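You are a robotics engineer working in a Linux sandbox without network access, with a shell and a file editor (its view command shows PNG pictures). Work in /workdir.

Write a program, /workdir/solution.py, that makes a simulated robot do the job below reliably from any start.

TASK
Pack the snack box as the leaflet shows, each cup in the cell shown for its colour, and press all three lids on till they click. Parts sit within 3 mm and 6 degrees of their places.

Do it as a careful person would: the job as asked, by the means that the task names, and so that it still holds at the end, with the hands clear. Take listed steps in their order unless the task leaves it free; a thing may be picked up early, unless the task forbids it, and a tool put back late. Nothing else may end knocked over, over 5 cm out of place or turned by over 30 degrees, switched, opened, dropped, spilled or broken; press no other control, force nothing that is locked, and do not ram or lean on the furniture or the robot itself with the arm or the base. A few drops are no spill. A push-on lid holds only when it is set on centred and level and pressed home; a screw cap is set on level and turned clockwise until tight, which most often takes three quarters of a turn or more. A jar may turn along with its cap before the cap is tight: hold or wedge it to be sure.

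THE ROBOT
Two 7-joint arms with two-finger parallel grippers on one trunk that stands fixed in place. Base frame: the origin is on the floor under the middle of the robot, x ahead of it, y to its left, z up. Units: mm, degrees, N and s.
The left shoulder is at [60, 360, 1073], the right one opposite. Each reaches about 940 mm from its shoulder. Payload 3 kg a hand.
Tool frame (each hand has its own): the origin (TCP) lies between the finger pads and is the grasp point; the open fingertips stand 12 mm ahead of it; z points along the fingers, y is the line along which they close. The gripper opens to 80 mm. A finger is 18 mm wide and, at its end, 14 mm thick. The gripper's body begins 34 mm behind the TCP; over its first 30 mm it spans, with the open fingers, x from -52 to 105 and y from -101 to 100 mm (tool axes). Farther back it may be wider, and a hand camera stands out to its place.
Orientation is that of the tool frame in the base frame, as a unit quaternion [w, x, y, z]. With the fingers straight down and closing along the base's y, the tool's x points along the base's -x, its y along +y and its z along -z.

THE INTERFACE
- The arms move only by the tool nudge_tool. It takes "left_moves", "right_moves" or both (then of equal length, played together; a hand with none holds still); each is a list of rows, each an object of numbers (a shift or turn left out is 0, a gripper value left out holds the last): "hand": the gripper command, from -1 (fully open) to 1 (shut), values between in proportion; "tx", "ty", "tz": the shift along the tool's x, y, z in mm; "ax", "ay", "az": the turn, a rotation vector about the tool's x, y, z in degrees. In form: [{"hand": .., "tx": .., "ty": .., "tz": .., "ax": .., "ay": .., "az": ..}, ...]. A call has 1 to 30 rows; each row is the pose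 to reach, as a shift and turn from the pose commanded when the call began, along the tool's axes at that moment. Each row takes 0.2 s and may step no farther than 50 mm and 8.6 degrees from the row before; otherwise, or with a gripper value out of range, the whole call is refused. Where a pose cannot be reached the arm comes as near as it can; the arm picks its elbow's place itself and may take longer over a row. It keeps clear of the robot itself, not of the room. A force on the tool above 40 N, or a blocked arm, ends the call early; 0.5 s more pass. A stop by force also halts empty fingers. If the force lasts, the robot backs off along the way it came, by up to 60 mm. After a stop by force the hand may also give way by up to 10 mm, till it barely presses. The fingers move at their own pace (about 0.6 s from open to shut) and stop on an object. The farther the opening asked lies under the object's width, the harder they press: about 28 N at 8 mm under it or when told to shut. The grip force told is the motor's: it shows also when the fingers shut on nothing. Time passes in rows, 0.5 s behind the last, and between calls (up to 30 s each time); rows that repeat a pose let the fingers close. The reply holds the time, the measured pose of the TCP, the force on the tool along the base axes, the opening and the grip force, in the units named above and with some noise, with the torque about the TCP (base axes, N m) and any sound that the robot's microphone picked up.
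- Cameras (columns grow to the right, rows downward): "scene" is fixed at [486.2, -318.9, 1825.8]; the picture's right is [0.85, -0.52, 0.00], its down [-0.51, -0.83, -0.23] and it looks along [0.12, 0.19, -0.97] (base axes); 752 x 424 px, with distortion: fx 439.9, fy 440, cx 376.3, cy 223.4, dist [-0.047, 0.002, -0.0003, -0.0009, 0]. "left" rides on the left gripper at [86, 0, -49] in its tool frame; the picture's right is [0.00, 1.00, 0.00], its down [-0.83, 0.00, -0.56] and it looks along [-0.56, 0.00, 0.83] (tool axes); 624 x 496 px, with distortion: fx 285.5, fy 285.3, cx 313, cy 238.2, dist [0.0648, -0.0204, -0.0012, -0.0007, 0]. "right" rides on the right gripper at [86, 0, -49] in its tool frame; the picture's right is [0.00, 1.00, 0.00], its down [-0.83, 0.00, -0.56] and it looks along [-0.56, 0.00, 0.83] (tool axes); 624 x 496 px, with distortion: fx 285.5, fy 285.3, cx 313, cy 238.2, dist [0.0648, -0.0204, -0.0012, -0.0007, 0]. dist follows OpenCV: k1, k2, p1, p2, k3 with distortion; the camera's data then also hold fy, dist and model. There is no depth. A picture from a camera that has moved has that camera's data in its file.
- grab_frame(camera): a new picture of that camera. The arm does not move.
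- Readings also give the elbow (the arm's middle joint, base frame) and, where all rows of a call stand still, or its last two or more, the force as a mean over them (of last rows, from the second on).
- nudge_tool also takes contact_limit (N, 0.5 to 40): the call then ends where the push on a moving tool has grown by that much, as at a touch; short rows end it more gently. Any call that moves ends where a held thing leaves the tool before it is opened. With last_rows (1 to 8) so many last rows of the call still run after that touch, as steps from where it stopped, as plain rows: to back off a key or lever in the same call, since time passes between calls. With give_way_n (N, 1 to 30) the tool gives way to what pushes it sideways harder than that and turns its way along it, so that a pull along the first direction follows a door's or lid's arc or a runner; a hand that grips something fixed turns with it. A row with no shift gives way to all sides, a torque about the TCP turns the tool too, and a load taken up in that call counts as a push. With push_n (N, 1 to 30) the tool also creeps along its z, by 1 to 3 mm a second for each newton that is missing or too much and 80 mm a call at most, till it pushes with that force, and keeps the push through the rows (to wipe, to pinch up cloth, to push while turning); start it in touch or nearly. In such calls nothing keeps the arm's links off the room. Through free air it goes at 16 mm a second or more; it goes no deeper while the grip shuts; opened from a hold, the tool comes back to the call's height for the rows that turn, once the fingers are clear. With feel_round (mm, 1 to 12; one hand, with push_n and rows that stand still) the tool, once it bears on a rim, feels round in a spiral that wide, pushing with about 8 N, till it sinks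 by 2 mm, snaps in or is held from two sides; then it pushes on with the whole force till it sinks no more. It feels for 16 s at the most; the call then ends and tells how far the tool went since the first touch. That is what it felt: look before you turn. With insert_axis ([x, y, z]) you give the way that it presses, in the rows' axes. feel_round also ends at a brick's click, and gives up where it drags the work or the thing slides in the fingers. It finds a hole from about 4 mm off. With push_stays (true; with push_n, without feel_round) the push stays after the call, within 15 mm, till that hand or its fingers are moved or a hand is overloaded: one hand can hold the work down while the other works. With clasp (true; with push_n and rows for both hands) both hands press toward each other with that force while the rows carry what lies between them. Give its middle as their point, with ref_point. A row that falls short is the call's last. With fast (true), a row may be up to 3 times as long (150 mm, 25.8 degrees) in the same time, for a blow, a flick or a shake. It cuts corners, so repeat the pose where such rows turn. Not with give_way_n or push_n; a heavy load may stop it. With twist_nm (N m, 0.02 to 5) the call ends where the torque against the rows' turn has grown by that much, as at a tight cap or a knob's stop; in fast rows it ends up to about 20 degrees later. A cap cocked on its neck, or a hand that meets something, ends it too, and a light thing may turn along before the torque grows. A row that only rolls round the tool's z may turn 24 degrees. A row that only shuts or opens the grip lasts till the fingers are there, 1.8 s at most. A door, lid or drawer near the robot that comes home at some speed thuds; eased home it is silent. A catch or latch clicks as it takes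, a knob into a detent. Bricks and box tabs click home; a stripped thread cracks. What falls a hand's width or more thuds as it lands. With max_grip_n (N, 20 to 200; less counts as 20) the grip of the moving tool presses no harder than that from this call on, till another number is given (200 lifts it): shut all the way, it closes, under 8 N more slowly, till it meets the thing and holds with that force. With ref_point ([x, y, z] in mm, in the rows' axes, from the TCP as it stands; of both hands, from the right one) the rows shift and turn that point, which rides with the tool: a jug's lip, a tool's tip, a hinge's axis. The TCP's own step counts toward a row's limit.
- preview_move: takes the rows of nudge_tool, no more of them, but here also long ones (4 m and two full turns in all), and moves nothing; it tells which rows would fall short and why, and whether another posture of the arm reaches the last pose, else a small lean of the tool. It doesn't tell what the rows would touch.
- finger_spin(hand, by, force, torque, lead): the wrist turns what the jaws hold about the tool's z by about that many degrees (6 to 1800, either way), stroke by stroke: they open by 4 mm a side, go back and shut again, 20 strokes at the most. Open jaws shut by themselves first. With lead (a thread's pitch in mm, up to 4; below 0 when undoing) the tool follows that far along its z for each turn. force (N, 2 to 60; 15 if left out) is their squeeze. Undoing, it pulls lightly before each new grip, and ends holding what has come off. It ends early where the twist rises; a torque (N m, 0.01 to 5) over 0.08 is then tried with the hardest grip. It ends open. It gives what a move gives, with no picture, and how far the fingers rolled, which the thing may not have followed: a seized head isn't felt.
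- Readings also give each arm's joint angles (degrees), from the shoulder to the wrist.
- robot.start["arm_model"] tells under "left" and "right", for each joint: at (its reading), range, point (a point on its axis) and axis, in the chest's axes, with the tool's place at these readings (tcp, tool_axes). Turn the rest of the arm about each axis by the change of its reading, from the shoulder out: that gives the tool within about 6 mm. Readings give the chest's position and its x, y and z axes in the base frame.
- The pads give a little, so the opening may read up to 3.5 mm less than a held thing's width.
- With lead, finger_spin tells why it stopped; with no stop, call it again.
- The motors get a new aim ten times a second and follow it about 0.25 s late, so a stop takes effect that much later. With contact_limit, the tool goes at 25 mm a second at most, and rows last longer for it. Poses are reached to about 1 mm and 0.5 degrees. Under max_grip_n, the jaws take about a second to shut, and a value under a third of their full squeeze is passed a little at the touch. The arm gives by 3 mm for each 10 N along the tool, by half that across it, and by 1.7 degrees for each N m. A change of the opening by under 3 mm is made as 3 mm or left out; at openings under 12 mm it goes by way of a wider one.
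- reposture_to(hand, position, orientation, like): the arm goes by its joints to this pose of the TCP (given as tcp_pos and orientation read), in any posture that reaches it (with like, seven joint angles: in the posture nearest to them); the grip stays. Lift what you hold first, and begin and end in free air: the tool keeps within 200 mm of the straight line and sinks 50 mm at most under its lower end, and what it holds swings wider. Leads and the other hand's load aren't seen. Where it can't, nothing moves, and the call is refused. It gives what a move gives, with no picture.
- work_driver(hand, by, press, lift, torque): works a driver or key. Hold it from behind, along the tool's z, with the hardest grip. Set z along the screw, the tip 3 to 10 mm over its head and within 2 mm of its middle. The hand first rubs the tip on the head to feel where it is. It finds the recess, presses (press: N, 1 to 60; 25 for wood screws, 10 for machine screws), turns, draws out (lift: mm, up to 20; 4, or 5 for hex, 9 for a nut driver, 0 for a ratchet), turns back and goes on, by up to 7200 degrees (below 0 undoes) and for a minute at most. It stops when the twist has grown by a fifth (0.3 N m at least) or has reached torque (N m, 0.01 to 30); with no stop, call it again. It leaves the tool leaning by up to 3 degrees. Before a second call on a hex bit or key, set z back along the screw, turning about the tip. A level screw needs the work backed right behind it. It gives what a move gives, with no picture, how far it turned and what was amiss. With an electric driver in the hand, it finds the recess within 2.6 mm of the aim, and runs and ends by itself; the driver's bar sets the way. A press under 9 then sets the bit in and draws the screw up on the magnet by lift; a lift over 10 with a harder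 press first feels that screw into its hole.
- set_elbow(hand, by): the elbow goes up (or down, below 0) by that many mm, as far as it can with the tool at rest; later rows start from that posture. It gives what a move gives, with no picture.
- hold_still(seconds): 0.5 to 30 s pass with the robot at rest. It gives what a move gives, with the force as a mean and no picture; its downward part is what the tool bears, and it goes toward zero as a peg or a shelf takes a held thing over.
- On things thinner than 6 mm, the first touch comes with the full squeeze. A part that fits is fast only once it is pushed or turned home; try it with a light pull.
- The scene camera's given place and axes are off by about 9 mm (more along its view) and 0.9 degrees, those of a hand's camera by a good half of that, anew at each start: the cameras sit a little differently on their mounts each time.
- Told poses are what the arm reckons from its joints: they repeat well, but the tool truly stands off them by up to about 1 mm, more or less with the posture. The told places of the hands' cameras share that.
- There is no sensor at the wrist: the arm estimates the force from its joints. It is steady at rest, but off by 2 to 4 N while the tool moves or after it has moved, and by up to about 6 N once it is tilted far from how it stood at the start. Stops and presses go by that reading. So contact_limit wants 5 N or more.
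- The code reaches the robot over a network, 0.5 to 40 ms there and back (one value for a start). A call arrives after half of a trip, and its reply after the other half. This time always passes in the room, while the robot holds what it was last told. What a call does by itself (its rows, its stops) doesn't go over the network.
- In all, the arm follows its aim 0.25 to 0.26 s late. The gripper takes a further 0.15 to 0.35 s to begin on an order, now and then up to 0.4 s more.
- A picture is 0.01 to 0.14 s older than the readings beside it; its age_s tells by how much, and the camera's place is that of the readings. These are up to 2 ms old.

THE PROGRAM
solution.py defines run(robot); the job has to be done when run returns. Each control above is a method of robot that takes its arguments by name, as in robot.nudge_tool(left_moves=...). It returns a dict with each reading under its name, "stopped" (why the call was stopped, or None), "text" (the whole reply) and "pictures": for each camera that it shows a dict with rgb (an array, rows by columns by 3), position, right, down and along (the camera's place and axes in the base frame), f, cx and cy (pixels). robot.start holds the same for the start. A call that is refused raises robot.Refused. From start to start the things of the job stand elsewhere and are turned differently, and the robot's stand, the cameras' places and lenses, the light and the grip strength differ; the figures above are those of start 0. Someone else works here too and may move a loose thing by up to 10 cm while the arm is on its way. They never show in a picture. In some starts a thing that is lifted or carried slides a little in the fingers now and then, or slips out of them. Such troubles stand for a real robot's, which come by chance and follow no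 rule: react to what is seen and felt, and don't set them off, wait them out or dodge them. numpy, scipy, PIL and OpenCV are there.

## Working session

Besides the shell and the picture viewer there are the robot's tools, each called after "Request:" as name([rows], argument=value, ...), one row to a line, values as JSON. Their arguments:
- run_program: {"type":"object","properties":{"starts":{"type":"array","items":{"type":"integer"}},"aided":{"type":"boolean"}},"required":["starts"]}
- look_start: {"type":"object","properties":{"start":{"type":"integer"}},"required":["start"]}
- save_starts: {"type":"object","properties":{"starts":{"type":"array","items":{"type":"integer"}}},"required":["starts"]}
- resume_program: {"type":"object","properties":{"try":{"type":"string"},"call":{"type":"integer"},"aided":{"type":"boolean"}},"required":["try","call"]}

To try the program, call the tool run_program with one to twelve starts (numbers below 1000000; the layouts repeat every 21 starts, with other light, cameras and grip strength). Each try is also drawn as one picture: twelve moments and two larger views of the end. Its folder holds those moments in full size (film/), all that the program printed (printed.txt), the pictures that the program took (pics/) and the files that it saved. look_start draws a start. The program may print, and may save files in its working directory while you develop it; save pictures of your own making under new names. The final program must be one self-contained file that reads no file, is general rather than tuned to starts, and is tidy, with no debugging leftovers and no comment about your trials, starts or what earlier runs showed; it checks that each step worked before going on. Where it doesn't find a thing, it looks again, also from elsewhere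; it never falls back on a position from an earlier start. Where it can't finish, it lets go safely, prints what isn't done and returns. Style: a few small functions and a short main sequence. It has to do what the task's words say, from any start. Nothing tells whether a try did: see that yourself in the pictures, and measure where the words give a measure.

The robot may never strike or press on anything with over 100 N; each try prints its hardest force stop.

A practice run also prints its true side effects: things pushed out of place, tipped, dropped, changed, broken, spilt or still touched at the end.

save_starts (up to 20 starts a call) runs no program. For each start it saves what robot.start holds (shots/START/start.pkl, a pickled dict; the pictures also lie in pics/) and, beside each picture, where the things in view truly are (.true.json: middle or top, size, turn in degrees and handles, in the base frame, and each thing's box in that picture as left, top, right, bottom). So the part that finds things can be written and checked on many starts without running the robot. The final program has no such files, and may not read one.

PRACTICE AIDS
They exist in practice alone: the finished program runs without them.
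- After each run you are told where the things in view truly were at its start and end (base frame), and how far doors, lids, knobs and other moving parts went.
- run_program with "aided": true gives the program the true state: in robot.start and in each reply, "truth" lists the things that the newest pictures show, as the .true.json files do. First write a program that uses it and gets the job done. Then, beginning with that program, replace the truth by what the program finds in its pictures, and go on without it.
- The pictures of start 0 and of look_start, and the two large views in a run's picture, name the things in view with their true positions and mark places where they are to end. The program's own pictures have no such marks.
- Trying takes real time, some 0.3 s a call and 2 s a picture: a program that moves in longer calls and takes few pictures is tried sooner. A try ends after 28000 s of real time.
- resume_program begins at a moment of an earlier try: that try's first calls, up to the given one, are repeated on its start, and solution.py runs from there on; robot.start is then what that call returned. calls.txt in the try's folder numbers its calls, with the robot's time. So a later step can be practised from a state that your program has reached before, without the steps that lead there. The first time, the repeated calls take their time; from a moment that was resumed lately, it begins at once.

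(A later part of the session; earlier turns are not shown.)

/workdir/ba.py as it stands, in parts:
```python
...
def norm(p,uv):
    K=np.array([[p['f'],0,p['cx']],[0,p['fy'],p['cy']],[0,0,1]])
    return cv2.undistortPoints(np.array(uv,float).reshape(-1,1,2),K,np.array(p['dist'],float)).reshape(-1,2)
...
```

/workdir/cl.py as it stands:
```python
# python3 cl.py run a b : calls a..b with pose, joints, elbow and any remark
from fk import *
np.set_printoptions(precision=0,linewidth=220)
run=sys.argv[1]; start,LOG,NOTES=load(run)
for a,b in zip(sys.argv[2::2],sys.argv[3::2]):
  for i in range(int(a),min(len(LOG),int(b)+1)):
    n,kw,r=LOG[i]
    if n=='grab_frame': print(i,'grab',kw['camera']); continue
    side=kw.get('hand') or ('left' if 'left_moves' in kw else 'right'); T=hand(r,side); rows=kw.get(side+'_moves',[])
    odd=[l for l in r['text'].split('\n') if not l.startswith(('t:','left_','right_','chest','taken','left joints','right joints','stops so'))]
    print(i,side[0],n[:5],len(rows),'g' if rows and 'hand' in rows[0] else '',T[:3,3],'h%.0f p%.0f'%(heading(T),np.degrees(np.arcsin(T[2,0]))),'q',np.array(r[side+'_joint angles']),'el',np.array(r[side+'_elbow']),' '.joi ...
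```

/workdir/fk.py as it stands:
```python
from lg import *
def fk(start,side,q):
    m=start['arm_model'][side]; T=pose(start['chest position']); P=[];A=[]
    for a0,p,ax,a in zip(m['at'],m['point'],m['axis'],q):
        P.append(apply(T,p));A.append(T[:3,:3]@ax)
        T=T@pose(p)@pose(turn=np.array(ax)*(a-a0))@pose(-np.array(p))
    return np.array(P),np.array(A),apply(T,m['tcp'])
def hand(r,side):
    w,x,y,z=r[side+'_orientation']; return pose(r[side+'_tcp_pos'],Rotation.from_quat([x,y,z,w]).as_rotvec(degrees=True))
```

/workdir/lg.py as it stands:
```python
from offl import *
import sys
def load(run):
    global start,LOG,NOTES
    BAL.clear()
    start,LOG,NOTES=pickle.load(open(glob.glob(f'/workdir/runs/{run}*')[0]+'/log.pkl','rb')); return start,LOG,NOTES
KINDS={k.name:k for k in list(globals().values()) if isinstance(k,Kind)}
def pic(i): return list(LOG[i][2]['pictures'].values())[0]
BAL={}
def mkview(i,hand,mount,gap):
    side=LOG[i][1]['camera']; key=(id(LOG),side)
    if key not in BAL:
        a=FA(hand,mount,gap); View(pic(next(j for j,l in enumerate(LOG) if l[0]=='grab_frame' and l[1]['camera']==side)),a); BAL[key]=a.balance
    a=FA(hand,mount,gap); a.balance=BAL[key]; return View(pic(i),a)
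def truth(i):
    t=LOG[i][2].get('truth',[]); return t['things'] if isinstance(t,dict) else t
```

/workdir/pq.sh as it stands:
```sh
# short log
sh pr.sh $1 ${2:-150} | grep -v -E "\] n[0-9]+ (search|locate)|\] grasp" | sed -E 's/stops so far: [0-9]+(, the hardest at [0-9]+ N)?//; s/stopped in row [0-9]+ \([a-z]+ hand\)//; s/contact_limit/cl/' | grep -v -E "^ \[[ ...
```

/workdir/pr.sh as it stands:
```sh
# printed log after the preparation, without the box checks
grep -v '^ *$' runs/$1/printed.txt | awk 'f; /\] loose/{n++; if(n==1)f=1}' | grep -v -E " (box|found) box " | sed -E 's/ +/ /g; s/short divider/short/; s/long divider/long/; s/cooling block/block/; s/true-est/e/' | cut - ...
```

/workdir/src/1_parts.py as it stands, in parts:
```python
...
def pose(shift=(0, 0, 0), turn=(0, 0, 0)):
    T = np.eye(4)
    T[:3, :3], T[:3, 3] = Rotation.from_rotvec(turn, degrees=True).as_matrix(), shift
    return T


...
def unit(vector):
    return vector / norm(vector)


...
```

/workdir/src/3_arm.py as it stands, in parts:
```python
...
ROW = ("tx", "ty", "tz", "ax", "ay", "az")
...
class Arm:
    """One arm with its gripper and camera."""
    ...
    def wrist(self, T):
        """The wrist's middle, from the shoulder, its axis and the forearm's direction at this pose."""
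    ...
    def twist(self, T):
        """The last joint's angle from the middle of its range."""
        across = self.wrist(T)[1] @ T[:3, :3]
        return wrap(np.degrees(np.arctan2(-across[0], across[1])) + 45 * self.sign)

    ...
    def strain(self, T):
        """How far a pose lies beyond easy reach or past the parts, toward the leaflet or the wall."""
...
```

```bash
cd /workdir && ls runs | tail -12; W=0 python3 cl.py 021_start26 138 153; sh pq.sh 021_start26 200 | head -60
```

```text
020_start31
020_start34
020_start36
020_start40
021_start21
021_start23
021_start24
021_start26
021_start27
021_start28
021_start31
021_start32
138 r nudge 12  [ 722. -184.  836.] h0 p15 q [ 22.  50. -11.  77.  13.  69.   7.] el [ 338. -265. 1216.] 
139 r nudge 2  [ 722. -184.  822.] h0 p15 q [ 22.  51. -11.  76.  13.  68.   7.] el [ 341. -264. 1208.] 
140 grab right
141 r nudge 3 g [ 722. -184.  822.] h0 p15 q [ 22.  51. -11.  76.  13.  68.   7.] el [ 341. -264. 1208.] 
142 r nudge 2  [ 721. -183.  816.] h0 p15 q [ 22.  52. -11.  77.  13.  68.   7.] el [ 342. -263. 1206.] 
143 r nudge 21  [ 710. -183.  776.] h0 p15 q [ 22.  54. -10.  79.  13.  63.   7.] el [ 346. -260. 1195.] 
144 r nudge 5  [ 708. -184.  768.] h0 p15 q [ 22.  54. -10.  80.  13.  62.   7.] el [ 347. -260. 1193.] 
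145 r nudge 3 g [ 708. -183.  768.] h0 p15 q [ 22.  54. -10.  80.  13.  62.   7.] el [ 347. -260. 1193.] 
146 r nudge 6  [ 708. -184.  878.] h0 p15 q [ 22.  43. -11.  82.  11.  71.   8.] el [ 320. -269. 1248.] 
147 grab right
148 r nudge 21  [560. -19. 958.] h112 p-11 q [ -1.  16.  30. 136. -26.  -7. -64.] el [ 215. -322. 1358.] 
149 r nudge 6  [527.  19. 976.] h134 p-14 q [-39.  40.  69. 135. -43.  -0. -84.] el [ 284. -442. 1296.] 
150 r nudge 21  [ 673. -143.  863.] h29 p9 q [ 40.  39. -22.  96.   5.  56.  -9.] el [ 276. -216. 1272.] 
151 r nudge 6  [ 708. -183.  835.] h1 p15 q [ 29.  49. -20.  81.  19.  69.   3.] el [ 325. -244. 1224.] 
152 r nudge 3  [ 707. -184.  808.] h1 p15 q [ 29.  51. -19.  81.  20.  66.   3.] el [ 331. -242. 1211.] 
153 r set_e 0  [ 708. -184.  808.] h1 p15 q [ 23.  50. -11.  81.  13.  65.   7.] el [ 337. -261. 1216.] 
[84] n12 pick short (653.6,-160.2,746.6) y0.3 t0.0 sup [0.97, 1.0] | e [-0.6 -1.8 1.4] y0.0 t0
short: TEST drop at row 3/5+14
[99] n14 stray short (651.7,-159.0,757.1) y0.5 t60.7 sup [1.0, 1.0, 1.0] | e [ 0.1 -1. 0.2] y0.0 t62
[105] n18 pick short (653.6,-204.1,747.2) y0.1 t0.0 sup [0.56, 1.0] | e [0.4 0.1 0.8] y0.0 t6
 [118] right t202.2 {'cl': 7} [693.4, 1.9, 790.3] F [-0.9, 0.0, 0.3] open 2.5 43.1  TOUCH
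[119] short by True [-0.7 -0.5 -3.3 0.4 -0.2 0.1]
[125] n21 after short (693.2,1.2,743.1) y88.3 t0.1 sup [0.83] off [ 0.3 -0.1 -0.9 0.1 0.1 0. ] | e [ 0.8 -1.2 0.9] y88.0 t0
short: it is no longer where it was
[134] n24 stray short (651.5,-160.3,759.3) y-28.4 t90.0 sup [0.99, 1.0, 0.99] | e [ 0.3 -1.7 -0.3] y0.0 t90
[138] handover 7.2 [1, 1, 1] [56. 9. 24.] [-18. 0. 42.] [0. 0. 0.] [560. 1. 930.]
[141] n28 pick short (651.6,-160.1,758.9) y75.0 t90.0 sup [0.98, 0.44] | e [ 0.1 -1.9 0.1] y0.0 t90
[148] n29 lifted short (651.7,-160.2,870.0) y20.7 t89.8 sup [0.94] off [ 0.3 1.4 -0.1 -0.2 0.4 0. ] | e [-0.1 -1.8 -0.1] y1.0 t90
 [149] right t265.1 {} [526.8, 19.3, 976.2] F [1.4, -0.6, 0.5] open 47.1 34.9 the right forearm leant on something, up to 40 N / hardest press of base, trunk or arm so far: 31 N / stopped in row 6 (ri
short: : the arm was blocked; the commanded pose is now the measured one
 [150] right t269.9 {} [672.6, -143.0, 863.0] F [-2.1, 2.1, 0.9] open 47.1 34.7 hardest press of base, trunk or arm so far: 31 N
 [151] right t271.6 {} [707.6, -183.3, 835.0] F [-1.4, -1.4, -1.1] open 47.1 34.8 hardest press of base, trunk or arm so far: 31 N
 [152] right t272.8 {} [707.4, -183.7, 807.5] F [-0.7, -1.3, -1.3] open 47.1 34.7 hardest press of base, trunk or arm so far: 31 N
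 [154] right t277.0 {'cl': 7} [707.3, -183.4, 767.6] F [-0.8, -1.1, -0.6] open 47.1 34.5 hardest press of base, trunk or arm so far: 31 N /  TOUCH
 [155] right t278.4 {} [707.3, -183.4, 767.5] F [-2.3, -1.5, -1.1] open 57.1 0.1 hardest press of base, trunk or arm so far: 31 N
 [156] right t279.9 {} [720.8, -183.2, 815.6] F [-1.0, -0.4, 1.1] open 57.1 0.1 hardest press of base, trunk or arm so far: 31 N
 [157] right t280.9 {} [720.6, -183.4, 835.7] F [-0.4, -0.1, -0.5] open 57.1 0.1 hardest press of base, trunk or arm so far: 31 N
 [158] right t282.4 {} [720.6, -183.4, 835.9] F [-0.5, 0.9, 0.3] open 80.0 0.1 hardest press of base, trunk or arm so far: 31 N
 [159] right t284.4 {} [704.2, -174.6, 953.7] F [0.5, 0.0, 2.2] open 80.0 0.0 hardest press of base, trunk or arm so far: 31 N
 [161] right t286.6 {} [698.8, -180.5, 953.6] F [-2.6, -1.3, 0.6] open 80.0 0.0 hardest press of base, trunk or arm so far: 31 N
 [163] right t289.0 {} [700.7, -189.1, 953.8] F [-0.2, -0.1, 1.1] open 80.0 0.0 hardest press of base, trunk or arm so far: 31 N
[165] n31 stray short (650.7,-160.7,759.3) y-37.2 t90.0 sup [0.99, 0.99, 0.99] | e [ 1. -1.3 -0.3] y1.0 t90
 [165] right t299.4 {} [654.4, 20.1, 924.5] F [-1.0, -1.8, 1.5] open 80.0 0.1 hardest press of base, trunk or arm so far: 31 N
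 [167] right t301.6 {} [650.7, -164.6, 897.5] F [-3.4, 0.1, -1.5] open 80.0 0.1 hardest press of base, trunk or arm so far: 31 N
[169] handover 7.2 [1, 1, 1] [56. 9. 24.] [-18. 0. 42.] [0. 0. 0.] [560. 2. 930.]
 [169] right t307.9 {} [721.6, -182.8, 836.0] F [1.4, -0.6, 2.0] open 80.0 0.0 hardest press of base, trunk or arm so far: 31 N
 [170] right t308.9 {} [721.4, -183.7, 821.5] F [-2.3, -0.8, 0.5] open 80.0 0.0 hardest press of base, trunk or arm so far: 31 N
[172] n35 pick short (650.8,-160.3,759.6) y20.1 t90.0 sup [0.98, 0.44] | e [ 0.8 -1.7 -0.6] y1.0 t90
 [172] right t310.5 {} [721.4, -183.7, 821.6] F [-2.3, -0.8, 0.5] open 61.9 0.1 hardest press of base, trunk or arm so far: 31 N
 [173] right t311.5 {} [720.1, -183.4, 817.6] F [-2.1, -0.4, 0.8] open 61.9 0.0 hardest press of base, trunk or arm so far: 31 N
 [174] right t316.2 {'cl': 7} [709.4, -183.5, 778.5] F [-0.6, -1.7, -1.6] open 61.9 0.1 hardest press of base, trunk or arm so far: 31 N
 [175] right t318.0 {'cl': 7} [707.4, -183.5, 769.3] F [-0.8, 0.6, 2.2] open 61.9 0.1 hardest press of base, trunk or arm so far: 31 N
 [176] right t320.0 {} [707.3, -183.3, 769.3] F [-0.3, 1.2, 0.6] open 46.6 42.8 hardest press of base, trunk or arm so far: 31 N
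 [177] right t321.8 {} [707.7, -183.1, 879.1] F [-1.2, -1.5, -1.9] open 46.6 42.5 hardest press of base, trunk or arm so far: 31 N
[179] n36 lifted short (646.4,-159.1,872.1) y116.5 t91.2 sup [0.78] off [-5.1 2.1 -0.5 0.9 1.2 2.7] | e [ 4.9 -2. -1.6] y1.0 t90
 [179] right t326.6 {} [560.7, -17.0, 957.6] F [2.1, -0.2, -0.7] open 46.6 42.8 hardest press of base, trunk or arm so far: 31 N
 [180] right t329.2 {} [527.0, 32.0, 976.0] F [1.3, 1.0, 1.5] open 46.6 42.7 the right forearm leant on something, up to 46 N / hardest press of base, trunk or arm so far: 31 N / stopped in row 6 (rig
short: : the arm was blocked (forearm on something outside); the commanded pose is now the measured one
 [181] right t333.9 {} [672.7, -141.4, 863.0] F [-0.8, 1.3, -1.1] open 46.6 42.8 hardest press of base, trunk or arm so far: 31 N
 [182] right t335.7 {} [707.0, -184.4, 836.8] F [1.1, -2.0, 0.9] open 46.6 42.8 hardest press of base, trunk or arm so far: 31 N
 [183] right t336.8 {} [707.5, -183.9, 809.3] F [-0.1, -0.3, 0.8] open 46.6 43.1 hardest press of base, trunk or arm so far: 31 N
 [185] right t340.9 {'cl': 7} [706.6, -183.8, 768.9] F [-0.7, -1.1, -1.0] open 46.6 42.3 hardest press of base, trunk or arm so far: 31 N /  TOUCH
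 [186] right t342.4 {} [706.6, -183.9, 768.9] F [-0.6, -1.3, -1.2] open 56.7 0.0 hardest press of base, trunk or arm so far: 31 N
 [187] right t344.0 {} [719.9, -183.4, 817.5] F [-0.4, -2.0, -0.6] open 56.7 0.1 hardest press of base, trunk or arm so far: 31 N
 [188] right t344.9 {} [719.6, -183.4, 836.6] F [-0.6, -1.7, -1.1] open 56.7 0.0 hardest press of base, trunk or arm so far: 31 N
 [189] right t346.5 {} [719.5, -183.4, 836.8] F [-0.5, -1.6, -1.4] open 79.6 0.1 hardest press of base, trunk or arm so far: 31 N
 [190] right t348.4 {} [703.6, -175.1, 953.1] F [0.8, -1.6, -0.5] open 79.6 0.1 hardest press of base, trunk or arm so far: 31 N
 [192] right t350.7 {} [697.8, -180.0, 954.0] F [-1.5, 0.7, 0.0] open 79.6 0.1 hardest press of base, trunk or arm so far: 31 N
 [194] right t353.1 {} [699.2, -189.9, 953.7] F [-2.0, -2.0, 2.4] open 79.6 0.0 hardest press of base, trunk or arm so far: 31 N
[196] n38 stray short (650.1,-161.2,759.2) y-0.8 t90.0 sup [0.99, 0.99, 0.98] | e [ 0.5 -0.8 -0.2] y1.0 t90
 [196] right t364.1 {} [654.2, 19.8, 923.9] F [-2.2, 0.8, -0.6] open 79.6 0.1 hardest press of base, trunk or arm so far: 31 N
 [198] right t366.2 {} [650.1, -165.8, 897.5] F [-1.0, -0.6, -0.2] open 79.6 0.0 hardest press of base, trunk or arm so far: 31 N
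[200] handover 7.2 [1, 1, 1] [56. 9. 24.] [-18. 0. 42.] [0. 0. 0.] [560. 1. 930.]
 [200] right t372.4 {} [721.3, -183.6, 835.6] F [-0.6, -1.4, -0.7] open 79.6 0.2 hardest press of base, trunk or arm so far: 31 N
 [201] right t373.3 {} [721.0, -183.6, 821.6] F [-0.3, -0.4, -1.1] open 79.6 0.0 hardest press of base, trunk or arm so far: 31 N
[203] n42 pick short (650.5,-160.8,759.0) y99.4 t90.0 sup [0.98, 0.48] | e [-0. -1.2 -0. ] y1.0 t90
```

```bash
cd /workdir && cat cl.py show.py full.py ed.py pt.sh pu.sh pq.sh pr.sh
```

```text
# python3 cl.py run a b : calls a..b with pose, joints, elbow and any remark
from fk import *
np.set_printoptions(precision=0,linewidth=220)
run=sys.argv[1]; start,LOG,NOTES=load(run)
for a,b in zip(sys.argv[2::2],sys.argv[3::2]):
  for i in range(int(a),min(len(LOG),int(b)+1)):
    n,kw,r=LOG[i]
    if n=='grab_frame': print(i,'grab',kw['camera']); continue
    side=kw.get('hand') or ('left' if 'left_moves' in kw else 'right'); T=hand(r,side); rows=kw.get(side+'_moves',[])
    odd=[l for l in r['text'].split('\n') if not l.startswith(('t:','left_','right_','chest','taken','left joints','right joints','stops so'))]
    print(i,side[0],n[:5],len(rows),'g' if rows and 'hand' in rows[0] else '',T[:3,3],'h%.0f p%.0f'%(heading(T),np.degrees(np.arcsin(T[2,0]))),'q',np.array(r[side+'_joint angles']),'el',np.array(r[side+'_elbow']),' '.join(odd)[:int(__import__('os').environ.get('W',110))])
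# python3 show.py run:n[:k] ... -> tmp/a.jpg, crops round the noted pose
from fk import *
ims=[];lab=[];cur=None
for a in sys.argv[1:]:
    run,n,*k=a.split(':')
    if run!=cur: start,LOG,NOTES=load(run); cur=run
    what,name,T,vs=NOTES[int(n)]; kind=KINDS[name]
    for j in ([int(k[0])] if k else range(len(vs))):
        v=mkview(*vs[j]); s=1.5
        im=cv2.resize(v.rgb*1.15,None,fx=s,fy=s,interpolation=cv2.INTER_CUBIC)
        for p in outline(v,kind,T)[1][::2]: cv2.circle(im,tuple(np.round((p+.5)*s-.5).astype(int).tolist()),1,(1,0,1),-1)
        u=np.clip((v.project(centre(kind,T))*s).astype(int),0,[int(624*s),int(496*s)]); h=200
        ims.append(u8(np.pad(im,((h,h),(h,h),(0,0)))[u[1]:u[1]+2*h,u[0]:u[0]+2*h])); lab.append(f"{run[4:]} {n} {what}")
sheet(ims,'a.jpg',min(4,len(ims)),1,lab)
# python3 full.py run:n[:k] ... -> tmp/a.jpg, whole pictures with the noted outline (green: borne out)
from fk import *
ims=[];lab=[];cur=None
for a in sys.argv[1:]:
    run,n,*k=a.split(':')
    if run!=cur: start,LOG,NOTES=load(run); cur=run
    what,name,T,vs=NOTES[int(n)]; kind=KINDS[name]
    for j in ([int(k[0])] if k else range(len(vs))):
        v=mkview(*vs[j]); im=(v.rgb*1.2).copy(); _,px,nr,_=outline(v,kind,T)
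        if len(px):
            off=edge_offsets(v,kind.colour,px,nr,3)
            for p,o in zip(px,off): cv2.circle(im,tuple(np.round(p).astype(int).tolist()),1,(0,1,0) if abs(o)<2 else (1,0,1),-1)
        ims.append(u8(im)); lab.append(f"{run[4:]} {n} {what}")
sheet(ims,'a.jpg',min(3,len(ims)),.8,lab)
def sub(f,a,b,n=1):
    f='/workdir/src/'+f; s=open(f).read(); assert s.count(a)==n or n==0 and a in s,(f,a,s.count(a)); open(f,'w').write(s.replace(a,b))
def between(f,a,b,new):
    f='/workdir/src/'+f; s=open(f).read(); i=s.index(a); j=s.index(b,i) if b else len(s); open(f,'w').write(s[:i]+new+s[j:])
# trouble lines only
for r in "$@"; do echo "== $r"; sh pq.sh $r 170 | grep -v -E "^ ?\[[0-9]+\]|^cpu" | uniq -c | cut -c1-130; done
sh pt.sh "$@" | cut -c1-90 | paste -sd'|' | sed -E 's/ +/ /g; s/\|== /\n/g; s/\| 1 /|/g; s/ at row [0-9/+]+//g; s/it had to be //g; s/the fingers did not get round it/MISS/g; s/Stopped, as[^|]*//; s/: the force on the tool[^|]*/40N/g'
# short log
sh pr.sh $1 ${2:-150} | grep -v -E "\] n[0-9]+ (search|locate)|\] grasp" | sed -E 's/stops so far: [0-9]+(, the hardest at [0-9]+ N)?//; s/stopped in row [0-9]+ \([a-z]+ hand\)//; s/contact_limit/cl/' | grep -v -E "^ \[[0-9]+\] (left|right) t[0-9.]+ \{\}.* [0-9.]+ *$"
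# printed log after the preparation, without the box checks
grep -v '^ *$' runs/$1/printed.txt | awk 'f; /\] loose/{n++; if(n==1)f=1}' | grep -v -E " (box|found) box " | sed -E 's/ +/ /g; s/short divider/short/; s/long divider/long/; s/cooling block/block/; s/true-est/e/' | cut -c1-${2:-190}
```

```bash
cd /workdir && cat fk.py | head -50; cat > tmp/x.py <<'E'
from fk import *
np.set_printoptions(precision=0,linewidth=220)
start,LOG,NOTES=load('021_start26')
arm=ARMS['right'] if 'ARMS' in globals() else None
class R: pass
R.start=start
arm=Arm(R,'right')
for i in (148,149):
    T0=hand(LOG[i-1][2] if LOG[i-1][0]!='grab_frame' else LOG[i-2][2],'right')
    for row in LOG[i][1]['right_moves'][::2]:
        T=T0@pose(*np.reshape([row.get(k,0) for k in ROW],(2,3)))
        hub,axis,fo=arm.wrist(T)
        print(i,T[:3,3],T[:3,2]*100,'span',round(norm(hub)),'bend',round(np.degrees(np.arccos(fo@T[:3,2]))),'swivel',round(np.degrees(np.arccos(axis @ unit(np.cross((0, 0, 1), hub))))),'twist',round(arm.twist(T)),'strain',round(arm.strain(T)))
E
PYTHONPATH=. python3 tmp/x.py
```

```text
from lg import *
def fk(start,side,q):
    m=start['arm_model'][side]; T=pose(start['chest position']); P=[];A=[]
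    for a0,p,ax,a in zip(m['at'],m['point'],m['axis'],q):
        P.append(apply(T,p));A.append(T[:3,:3]@ax)
        T=T@pose(p)@pose(turn=np.array(ax)*(a-a0))@pose(-np.array(p))
    return np.array(P),np.array(A),apply(T,m['tcp'])
def hand(r,side):
    w,x,y,z=r[side+'_orientation']; return pose(r[side+'_tcp_pos'],Rotation.from_quat([x,y,z,w]).as_rotvec(degrees=True))Traceback (most recent call last):
  File "/workdir/tmp/x.py", line 1, in <module>
    from fk import *
  File "/workdir/fk.py", line 1, in <module>
    from lg import *
  File "/workdir/lg.py", line 1, in <module>
    from offl import *
  File "/workdir/offl.py", line 1, in <module>
    import pickle,glob,numpy as np,cv2,time
ModuleNotFoundError: No module named 'cv2'
```

```bash
cd /workdir && echo $PYTHONPATH; PYTHONPATH=.:$PYTHONPATH python3 tmp/x.py
```

```text
148 [ 701. -176.  882.] [-23.  -6. -97.] span 632 bend 69 swivel 1 twist -55 strain 0
148 [ 687. -160.  889.] [-16. -15. -98.] span 615 bend 65 swivel 5 twist -50 strain 0
148 [ 673. -144.  897.] [ -7. -21. -98.] span 593 bend 59 swivel 11 twist -45 strain 0
148 [ 658. -129.  905.] [  4. -24. -97.] span 568 bend 53 swivel 17 twist -41 strain 0
148 [ 644. -113.  912.] [ 16. -23. -96.] span 542 bend 45 swivel 23 twist -37 strain 0
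148 [630. -97. 920.] [ 27. -19. -94.] span 515 bend 37 swivel 29 twist -34 strain 0
148 [616. -81. 927.] [ 37. -11. -92.] span 490 bend 28 swivel 35 twist -30 strain 0
148 [602. -65. 935.] [ 44.  -0. -90.] span 465 bend 19 swivel 41 twist -28 strain 8
148 [588. -49. 942.] [ 48.  13. -87.] span 439 bend 9 swivel 58 twist -38 strain 22
148 [574. -34. 950.] [ 48.  27. -83.] span 423 bend 4 swivel 126 twist -100 strain 46
148 [560. -18. 957.] [ 44.  41. -80.] span 412 bend 9 swivel 141 twist 177 strain 81
149 [553. -11. 962.] [ 41.  49. -77.] span 414 bend 11 swivel 132 twist 169 strain 59
149 [539.   5. 969.] [ 31.  61. -73.] span 434 bend 17 swivel 103 twist 146 strain 11
149 [525.  21. 977.] [ 18.  71. -68.] span 445 bend 27 swivel 91 twist 141 strain 0
```

```bash
cd /workdir && cat t16.py t26.py lg.py offl.py | head -120; sh pq.sh 021_start23 200 | sed -n 1,50p
```

```text
# offline: plan handover and drag for logged stray poses
from fk import *
np.set_printoptions(precision=1)
def note(*a): print('  ',*a)
import offl; offl.note=note
def state(run,n):
    global start,LOG,NOTES
    start,LOG,NOTES=load(run); what,name,T,vs=NOTES[n]; kind=KINDS[name]; views=[mkview(*v) for v in vs]
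    class R: pass
    R.start=start; b=Bench(R); b.box=[x[2] for x in NOTES[:n] if x[1]=='box'][-1]
    seen={}
    for i in range(vs[0][0]+1):
        for t in truth(i) if 'truth' in LOG[i][2] else []: pass
    th=[t for i in range(max(0,vs[0][0]-6),vs[0][0]+1) for t in truth(i)]
    for t in th:
        k=[k for k in KINDS.values() if t['name'].endswith(k.name) and k is not BOX]
        if not k or t['tilt']>20: continue
        P=flat(*t['centre'][:2],t['foot_top_z'][0],t['yaw']+90*(k[0] is BLOCK))
        if not any(norm(P[:2,3]-Q[:2,3])<8 and kk is k[0] for kk,Q in b.loose) and norm(centre(k[0],P)-centre(kind,T))>8: b.loose.append((k[0],P))
    return b,kind,T,views
if __name__=='__main__':
  for a in sys.argv[1:]:
    run,n=a.split(':'); b,kind,T,views=state(run,int(n)); arm=b.left if T[1,3]>b.box[1,3] else b.right
    step=[s for s in STEPS if s.kind is kind][-1]; t=time.time()
    print(a,kind.name,desc(T),'difficulty',round(easiest_hold(b,arm,kind,T,b.obstacles())[0]))
    try: plan_handover(b,arm,step,T)
    except Lost as e: print(e)
    print('  ',round(time.time()-t,1),'s'); t=time.time()
    c,hand,shift=plan_drag(b,arm,kind,T,views[0]); print("  drag",round(c),shift,desc(hand),round(time.time()-t,1),"s")
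# offline: plans with the tray's ledges, from logged 'locate' notes
from t16 import *
import t16
for a in sys.argv[1:]:
    run,n=a.split(':'); b,kind,T,views=state(run,int(n)); arm=b.left if T[1,3]>b.box[1,3] else b.right
    step=[s for s in STEPS if s.kind is kind][-1]; t=time.time()
    b.ledges=ledges(views[0],kind,T)
    print(a,t16.NOTES[int(n)][0],kind.name,desc(T),'ledge pts',[len(l) for l in b.ledges],'difficulty',round(easiest_hold(b,arm,kind,T,b.obstacles())[0]))
    (plan_handover if fallen(kind,T) else plan_grasp)(b,arm,step,T)
    print('  ',round(time.time()-t,1),'s'); t=time.time()
    c,hand,shift=plan_drag(b,arm,kind,T,views[0]); print("  drag",round(c),shift,desc(hand),round(time.time()-t,1),"s")
from offl import *
import sys
def load(run):
    global start,LOG,NOTES
    BAL.clear()
    start,LOG,NOTES=pickle.load(open(glob.glob(f'/workdir/runs/{run}*')[0]+'/log.pkl','rb')); return start,LOG,NOTES
KINDS={k.name:k for k in list(globals().values()) if isinstance(k,Kind)}
def pic(i): return list(LOG[i][2]['pictures'].values())[0]
BAL={}
def mkview(i,hand,mount,gap):
    side=LOG[i][1]['camera']; key=(id(LOG),side)
    if key not in BAL:
        a=FA(hand,mount,gap); View(pic(next(j for j,l in enumerate(LOG) if l[0]=='grab_frame' and l[1]['camera']==side)),a); BAL[key]=a.balance
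    a=FA(hand,mount,gap); a.balance=BAL[key]; return View(pic(i),a)
def truth(i):
    t=LOG[i][2].get('truth',[]); return t['things'] if isinstance(t,dict) else t
import pickle,glob,numpy as np,cv2,time
from dev import sheet
np.set_printoptions(linewidth=200,suppress=True,precision=2)
exec(''.join(open(f).read() for f in sorted(glob.glob('/workdir/src/[1-7]*.py'))))
class FA:
    def __init__(s,T,mount,opening,cal=True): s.pose,s.mount,s.opening,s.calibrated=T,mount,opening,cal; s.balance=None
def draw(v,kind,T,im=None,col=(1,0,1),s=1):
    if im is None: im=cv2.resize(v.rgb*(.6+.4*v.open[...,None]),None,fx=s,fy=s,interpolation=cv2.INTER_CUBIC)
    for a in outline(v,kind,T)[1]: cv2.circle(im,tuple(np.round((a+.5)*s-.5).astype(int).tolist()),1 if s>1 else 0,col,-1)
    return im
def u8(im): return (np.clip(im,0,1)*255).astype(np.uint8)
def desc(T,h=0):
    p=apply(T,[0,0,h]); return f"({p[0]:.1f},{p[1]:.1f},{p[2]-h:.1f}) y{heading(T):.1f} t{tilt(T):.1f}"
def crop(v,kind,T,reach=2,s=3,half=150,gain=1.3):
    im=cv2.resize(v.rgb*(.6+.4*v.open[...,None])*gain,None,fx=s,fy=s,interpolation=cv2.INTER_CUBIC)
    for a in outline(v,kind,T,reach)[1]: cv2.circle(im,tuple(np.round((a+.5)*s-.5).astype(int).tolist()),1,(1,0,1),-1)
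    for a in match(v,kind,T,reach)[2]: cv2.circle(im,tuple(np.round((a+.5)*s-.5).astype(int).tolist()),1,(0,1,0),-1)
    u=np.clip((v.project(apply(T,[0,0,kind.height*.7]))*s).astype(int),0,[624*s,496*s])
    return u8(np.pad(im,((half,half),(half,half),(0,0)))[u[1]:u[1]+2*half,u[0]:u[0]+2*half])
[81] n12 pick short (560.4,-144.9,747.5) y-0.2 t0.0 sup [0.97, 0.99] | e [-0.4 -0.1 0.5] y0.0 t0
[95] short by False [ 0.2 0.3 -0.1 0. 0. -0. ]
[101] n15 after short (621.9,12.7,744.9) y-11.9 t0.2 sup [0.93] off [ 0.1 0. 0.9 -0. 0.2 0. ] | e [ 0.1 0.3 -0.9] y-12.0 t0
[105] n17 pick short (560.1,-185.1,747.4) y-0.1 t0.0 sup [0.94, 1.0] | e [-0.1 0.1 0.6] y0.0 t0
short: TEST drop at row 9/4+13
[120] n19 stray short (562.2,-83.6,745.9) y-12.1 t41.3 sup [0.99, 0.93, 0.74] | e [ 0.5 -0.2 -0.9] y-9.0 t41
short: it is no longer where it was
[130] n24 stray short (562.7,-83.6,743.8) y-12.2 t41.6 sup [0.99, 0.84, 0.79] | e [ 0. -0.3 1.2] y-9.0 t41
short: it is no longer where it was
[140] n29 stray short (562.5,-83.8,744.5) y-12.1 t41.5 sup [0.99, 0.84, 0.8] | e [ 0.2 -0. 0.5] y-9.0 t41
short: it is no longer where it was
[150] n34 stray short (562.4,-83.6,745.0) y-12.0 t41.3 sup [0.99, 0.84, 0.8] | e [ 0.3 -0.2 0. ] y-9.0 t41
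short: it is no longer where it was
[160] n39 stray short (562.6,-83.5,743.8) y-12.2 t41.5 sup [0.99, 0.84, 0.77] | e [ 0.1 -0.3 1.2] y-9.0 t41
short: it is no longer where it was
[170] n44 stray short (562.6,-83.5,745.2) y-11.9 t41.3 sup [0.99, 0.84, 0.78] | e [ 0.1 -0.3 -0.2] y-9.0 t41
short: it is no longer where it was
[180] n49 stray short (562.5,-83.7,744.6) y-12.1 t41.4 sup [0.99, 0.84, 0.78] | e [ 0.2 -0.1 0.4] y-9.0 t41
short: it is no longer where it was
[190] n54 stray short (562.7,-83.3,744.5) y-12.1 t41.4 sup [0.99, 0.84, 0.77] | e [ 0.1 -0.5 0.5] y-9.0 t41
short: it is no longer where it was
[200] n59 stray short (562.6,-83.6,745.2) y-11.8 t41.2 sup [0.99, 0.84, 0.77] | e [ 0. -0.2 -0.3] y-9.0 t41
short: it is no longer where it was
[210] n64 stray short (562.4,-83.5,744.6) y-12.2 t41.4 sup [0.99, 0.83, 0.77] | e [ 0.3 -0.3 0.4] y-9.0 t41
short: it is no longer where it was
[220] n69 stray short (562.7,-83.6,744.8) y-12.0 t41.3 sup [0.99, 0.84, 0.77] | e [ 0. -0.2 0.1] y-9.0 t41
short: it is no longer where it was
[230] n74 stray short (562.6,-83.5,743.9) y-12.1 t41.6 sup [0.99, 0.84, 0.78] | e [ 0.1 -0.4 1.2] y-9.0 t41
short: it is no longer where it was
[240] n79 stray short (562.5,-83.7,744.8) y-12.0 t41.4 sup [0.99, 0.84, 0.74] | e [ 0.2 -0.2 0.2] y-9.0 t41
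short: it is no longer where it was
[250] n84 stray short (562.8,-83.7,744.8) y-12.2 t41.3 sup [0.99, 0.82, 0.77] | e [-0.1 -0.1 0.2] y-9.0 t41
short: it is no longer where it was
TEST gave up: short the short divider could not be packed
Stopped, as the short could not be packed. Not done: short divider, block, cooling block, cooling block, long
cpu 138.154213304 
```

```bash
cd /workdir && sh pr.sh 021_start23 | grep -E "locate" | sed -n 3,4p; python3 full.py 021_start23:21 021_start23:19
```

```text
[124] n22 locate short (562.8,-84.4,745.8) y-12.1 t41.2 sup [0.43] off [ 0.7 -0.5 -0.5 0.1 -0. 0. ] | e [-0.1 0.6 -0.9] y-9.0 t41
[134] n27 locate short (562.1,-83.5,743.8) y-12.1 t41.7 sup [0.45] off [-0.6 -0.1 0. -0.1 -0. 0.1] | e [ 0.7 -0.4 1.2] y-9.0 t41
```

View /workdir/tmp/a.jpg

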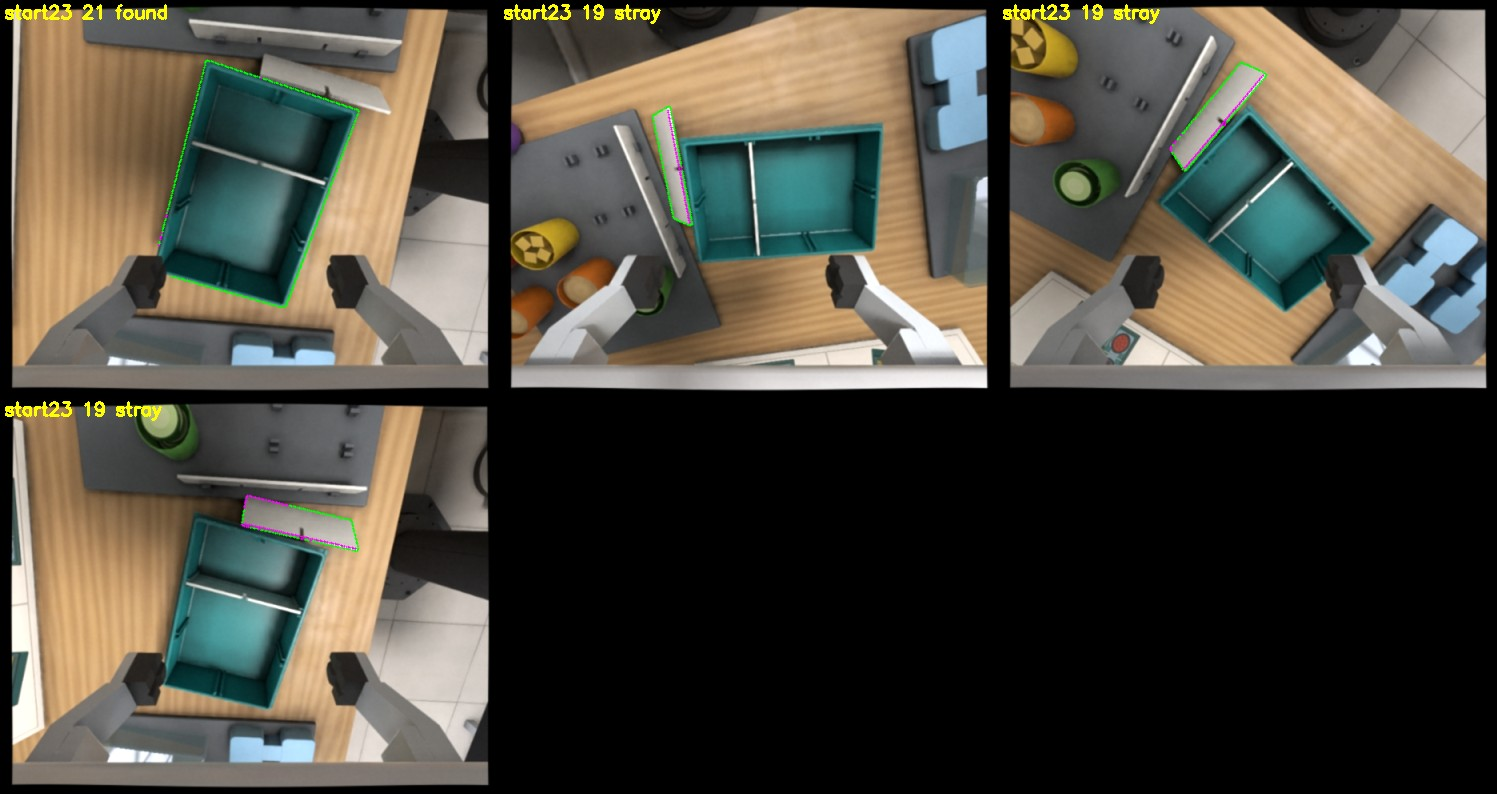

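```bash
cd /workdir && sh pq.sh 021_start31 170 | sed -n 1,45p; W=0 python3 cl.py 021_start31 100 112 | cut -c1-100
```

```text
[82] n12 pick short (557.3,-165.3,748.9) y2.0 t0.0 sup [0.99, 0.99] | e [-0.3 0.3 -0.9] y2.0 t0
short: TEST drop at row 2/4+10
[97] n14 stray short (556.7,-167.4,757.1) y1.9 t62.3 sup [1.0, 1.0, 1.0] | e [ 0. 1.2 -0.3] y2.0 t65
[104] n18 pick short (558.3,-205.5,749.3) y2.1 t0.0 sup [0.96, 0.99] | e [-0.3 0.5 -1.3] y2.0 t0
[119] short by False [ 0.2 0.4 -0.2 0.3 0. -0. ]
[125] n21 after short (631.2,11.3,745.1) y-5.5 t0.5 sup [0.94] off [ 0.1 0. 1.1 -0. 0.5 0. ] | e [ 0.6 0.7 -1.1] y-6.0 t0
[127] handover inf []
[127] drag 19 [-34.2 -7.3 0. ]
 [129] right t223.2 {'cl': 6} [555.0, -141.6, 787.5] F [-0.2, 0.4, 0.4] open 0.0 26.7  TOUCH
short: it had to be drawn clear first
[143] n24 stray short (550.2,-167.9,757.5) y1.9 t66.0 sup [1.0, 1.0, 1.0] | e [-0.4 1. 0.7] y2.0 t66
[147] handover 17.8 [1, 1, 1] [56. 2. 23.] [-35. 0. 42.] [0. 0. 0.] [560. 45. 930.]
[151] n28 pick short (549.6,-167.3,759.7) y1.7 t66.7 sup [0.99, 0.75] | e [ 0.1 0.3 -1.2] y2.0 t66
short: the fingers missed it
[167] n30 stray short (550.0,-165.8,757.3) y1.6 t64.4 sup [1.0, 1.0, 1.0] | e [-0.4 1.2 0.3] y2.0 t64
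[171] handover 62.3 [1, 1, 3] [56. 2. 23.] [-35. 0. 42.] [0. 0. 0.] [560. 45. 930.]
[176] n34 pick short (550.5,-165.4,758.5) y2.0 t65.0 sup [0.99, 0.86] | e [-0.8 0.7 -0.6] y2.0 t64
short: the fingers missed it
[191] n36 stray short (550.9,-163.3,757.4) y1.3 t66.3 sup [1.0, 1.0, 1.0] | e [-0.4 0.4 0.9] y2.0 t65
[195] handover 57.9 [6, 6, 19] [56. 2. 23.] [-35. 0. 42.] [0. 0. 0.] [560. 45. 930.]
[200] n40 pick short (551.5,-163.2,758.4) y1.6 t66.2 sup [0.99, 0.99] | e [-1. 0.2 -0.1] y2.0 t65
short: the fingers missed it
[215] n42 stray short (550.1,-164.6,758.3) y3.2 t65.7 sup [1.0, 1.0, 1.0] | e [ 0.2 0.7 -0.2] y4.0 t66
[219] handover 57.1 [15, 15, 27] [56. 2. 23.] [-35. 0. 42.] [0. 0. 0.] [560. 45. 930.]
[219] drag 40 [ 60.2 -66.9 0. ]
[223] n46 pick short (549.7,-164.5,759.5) y-1.5 t65.8 sup [0.99, 0.82] | e [ 0.8 0.7 -1.3] y4.0 t66
short: the fingers missed it
[239] n48 stray short (549.7,-162.1,758.0) y1.5 t65.5 sup [1.0, 1.0, 1.0] | e [-0.1 0.3 0.1] y2.0 t64
[243] handover 81.9 [16, 18, 39] [-56. 2. 23.] [-35. 0. 42.] [0. 0. 0.] [560. 45. 930.]
[248] n52 pick short (550.0,-162.1,758.3) y1.7 t65.3 sup [0.99, 0.87] | e [-0.4 0.3 -0.3] y2.0 t64
short: the fingers missed it
[263] n54 stray short (521.9,-204.2,759.6) y91.0 t97.7 sup [0.96, 0.96, 0.87] | e [ 0.4 0.6 -0.4] y-66.0 t98
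[267] handover 15.6 [0, 0, 0] [-20. -6. 23.] [35. 0. 43.] [0. 0. 0.] [620. 45. 930.]
[270] n58 pick short (522.1,-204.1,759.8) y89.6 t97.1 sup [0.88, 0.82] | e [ 0.2 0.4 -0.8] y-66.0 t98
short: the fingers missed it
[285] n60 stray short (524.6,-207.2,760.9) y92.0 t98.4 sup [0.97, 0.88, 0.9] | e [-0.5 0.8 -0.4] y-62.0 t98
[289] handover 18.1 [0, 1, 9] [20. -6. 23.] [35. 0. 44.] [0. 0. 0.] [620. -65. 930.]
[292] n64 pick short (524.8,-207.5,761.0) y87.6 t97.6 sup [0.88, 0.97] | e [-0.7 1.2 -0.8] y-62.0 t98
 [294] right t554.7 {'cl': 7} [560.7, -224.6, 806.5] F [-0.9, -1.2, 1.1] open 62.2 0.1  TOUCH
short: the fingers did not get round it
[305] n66 stray short (524.9,-207.4,761.7) y89.5 t98.9 sup [0.97, 0.89, 0.9] | e [ 0.3 0.9 -1. ] y-62.0 t98
[309] handover 34.0 [9, 16, 30] [-40. -6. 23.] [35. 0. 44.] [0. 0. 0.] [560. 45. 930.]
[312] n70 pick short (524.8,-207.3,761.7) y91.8 t98.2 sup [0.89, 0.74] | e [ 0.3 1. -1.2] y-62.0 t98
[319] n71 lifted short (524.0,-207.6,870.8) y92.0 t97.9 sup [0.95] off [ 0.3 0.7 -0.1 0.4 0.3 -0.3] | e [ 0.1 0.4 -0.5] y-62.0 t98
[324] n72 pick short (559.9,46.9,928.7) y-22.5 t47.4 sup [0.92, 1.0] | e [-0.5 -0.8 0.1] y-24.0 t48
100 grab right
101 r nudge 13  [ 563. -206.  847.] h2 p5 q [ 42.  21. -24. 128.  17.  38.   3.] el [ 221. -262. 134
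102 r set_e 0  [ 563. -206.  847.] h2 p5 q [ 42.  21. -24. 128.  17.  38.   3.] el [ 221. -262. 1340
103 grab right
104 r nudge 3 g [ 563. -206.  847.] h2 p5 q [ 42.  21. -24. 128.  17.  38.   3.] el [ 221. -262. 134
105 r nudge 2  [ 563. -205.  842.] h2 p5 q [ 41.  22. -24. 128.  17.  37.   3.] el [ 224. -260. 1337
106 r nudge 14  [ 558. -205.  792.] h2 p5 q [ 40.  29. -22. 128.  23.  32.  -2.] el [ 247. -241. 131
107 r nudge 3 g [ 558. -205.  792.] h2 p5 q [ 40.  29. -22. 128.  23.  32.  -2.] el [ 247. -241. 131
108 r nudge 4  [ 558. -206.  864.] h2 p5 q [ 44.  19. -26. 129.  15.  40.   4.] el [ 209. -268. 1349
109 r nudge 11  [629.  12. 864.] h-6 p5 q [ 49.  41. -20.  92.  20.  55.  27.] el [ 255. -177. 1261.
110 r nudge 2  [630.  13. 861.] h-6 p5 q [ 49.  41. -20.  92.  20.  54.  27.] el [ 256. -177. 1259.]
111 r set_e 0  [631.  12. 861.] h-6 p5 q [39. 40. -8. 92. 10. 53. 32.] el [ 272. -202. 1264.] 
112 grab right
```

```bash
cd /workdir && cat > tmp/x.py <<'E'
from fk import *
np.set_printoptions(precision=1,linewidth=220)
start,LOG,NOTES=load('021_start31')
for a,b in ((151,158),(176,182),(270,277)):
  for i in range(a,b):
    n,kw,r=LOG[i]
    if n=='nudge_tool':
        rows=kw['right_moves']
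        print(i,len(rows),rows[0].get('hand'),r['right_tcp_pos'],r['right_opening'],r['right_gripper_force'],r['right_contact_force'],r['stopped'])
E
python3 tmp/x.py; python3 full.py 021_start31:28 021_start31:58
```

```text
151 3 -0.4489579699408135 [605.3, -143.2, 820.1] 58.1 0.0 [-0.2, 0.3, 0.9] None
152 2 None [605.2, -143.1, 817.7] 58.1 0.1 [-1.3, -1.4, 1.2] None
153 21 None [605.0, -143.3, 777.5] 58.1 0.0 [-1.9, -0.8, 1.1] None
154 6 None [604.7, -143.2, 767.4] 58.1 0.1 [-0.6, -0.1, 0.5] None
155 3 0.12604203005918646 [604.9, -144.2, 767.3] 38.1 10.1 [1.0, -2.0, 1.2] None
156 3 -0.20250000000000012 [604.2, -143.4, 767.2] 48.1 0.1 [-1.0, -0.5, 0.7] None
157 5 None [605.1, -142.8, 817.1] 48.1 0.1 [0.7, 1.4, -0.3] None
176 3 -0.43493848702312565 [523.9, -144.2, 820.0] 57.0 0.1 [-0.4, -0.6, -0.3] None
177 2 None [522.4, -144.1, 816.6] 57.0 0.2 [1.4, -1.8, 1.4] None
178 21 None [512.3, -144.7, 777.2] 57.0 0.1 [-0.4, 0.0, 0.2] None
179 6 None [509.9, -144.7, 767.4] 57.0 0.1 [-0.2, -0.2, 0.4] None
180 3 0.1400615129768743 [510.1, -144.8, 767.1] 37.4 11.0 [0.6, -0.4, -0.1] None
181 3 -0.18500000000000005 [510.1, -144.8, 767.1] 47.4 0.7 [0.4, -0.3, 0.0] None
270 3 -0.5394161519187202 [530.2, -163.3, 817.2] 62.2 0.0 [-0.1, -0.2, -0.2] None
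271 2 None [530.7, -164.4, 812.5] 62.2 0.1 [-0.2, 0.5, 0.7] None
272 21 None [535.2, -174.2, 773.7] 62.2 0.0 [-1.2, 0.2, 0.4] None
273 6 None [535.9, -176.6, 764.5] 62.2 0.0 [-0.7, 0.2, 0.7] None
274 3 0.03558384808127979 [533.8, -177.3, 764.1] 40.0 3.0 [-6.5, -2.3, 1.4] None
275 3 -0.25 [533.5, -177.4, 764.1] 50.3 0.1 [0.7, -1.2, 0.7] None
276 5 None [530.0, -164.3, 812.6] 50.3 0.0 [-0.4, 0.4, -0.5] None
```

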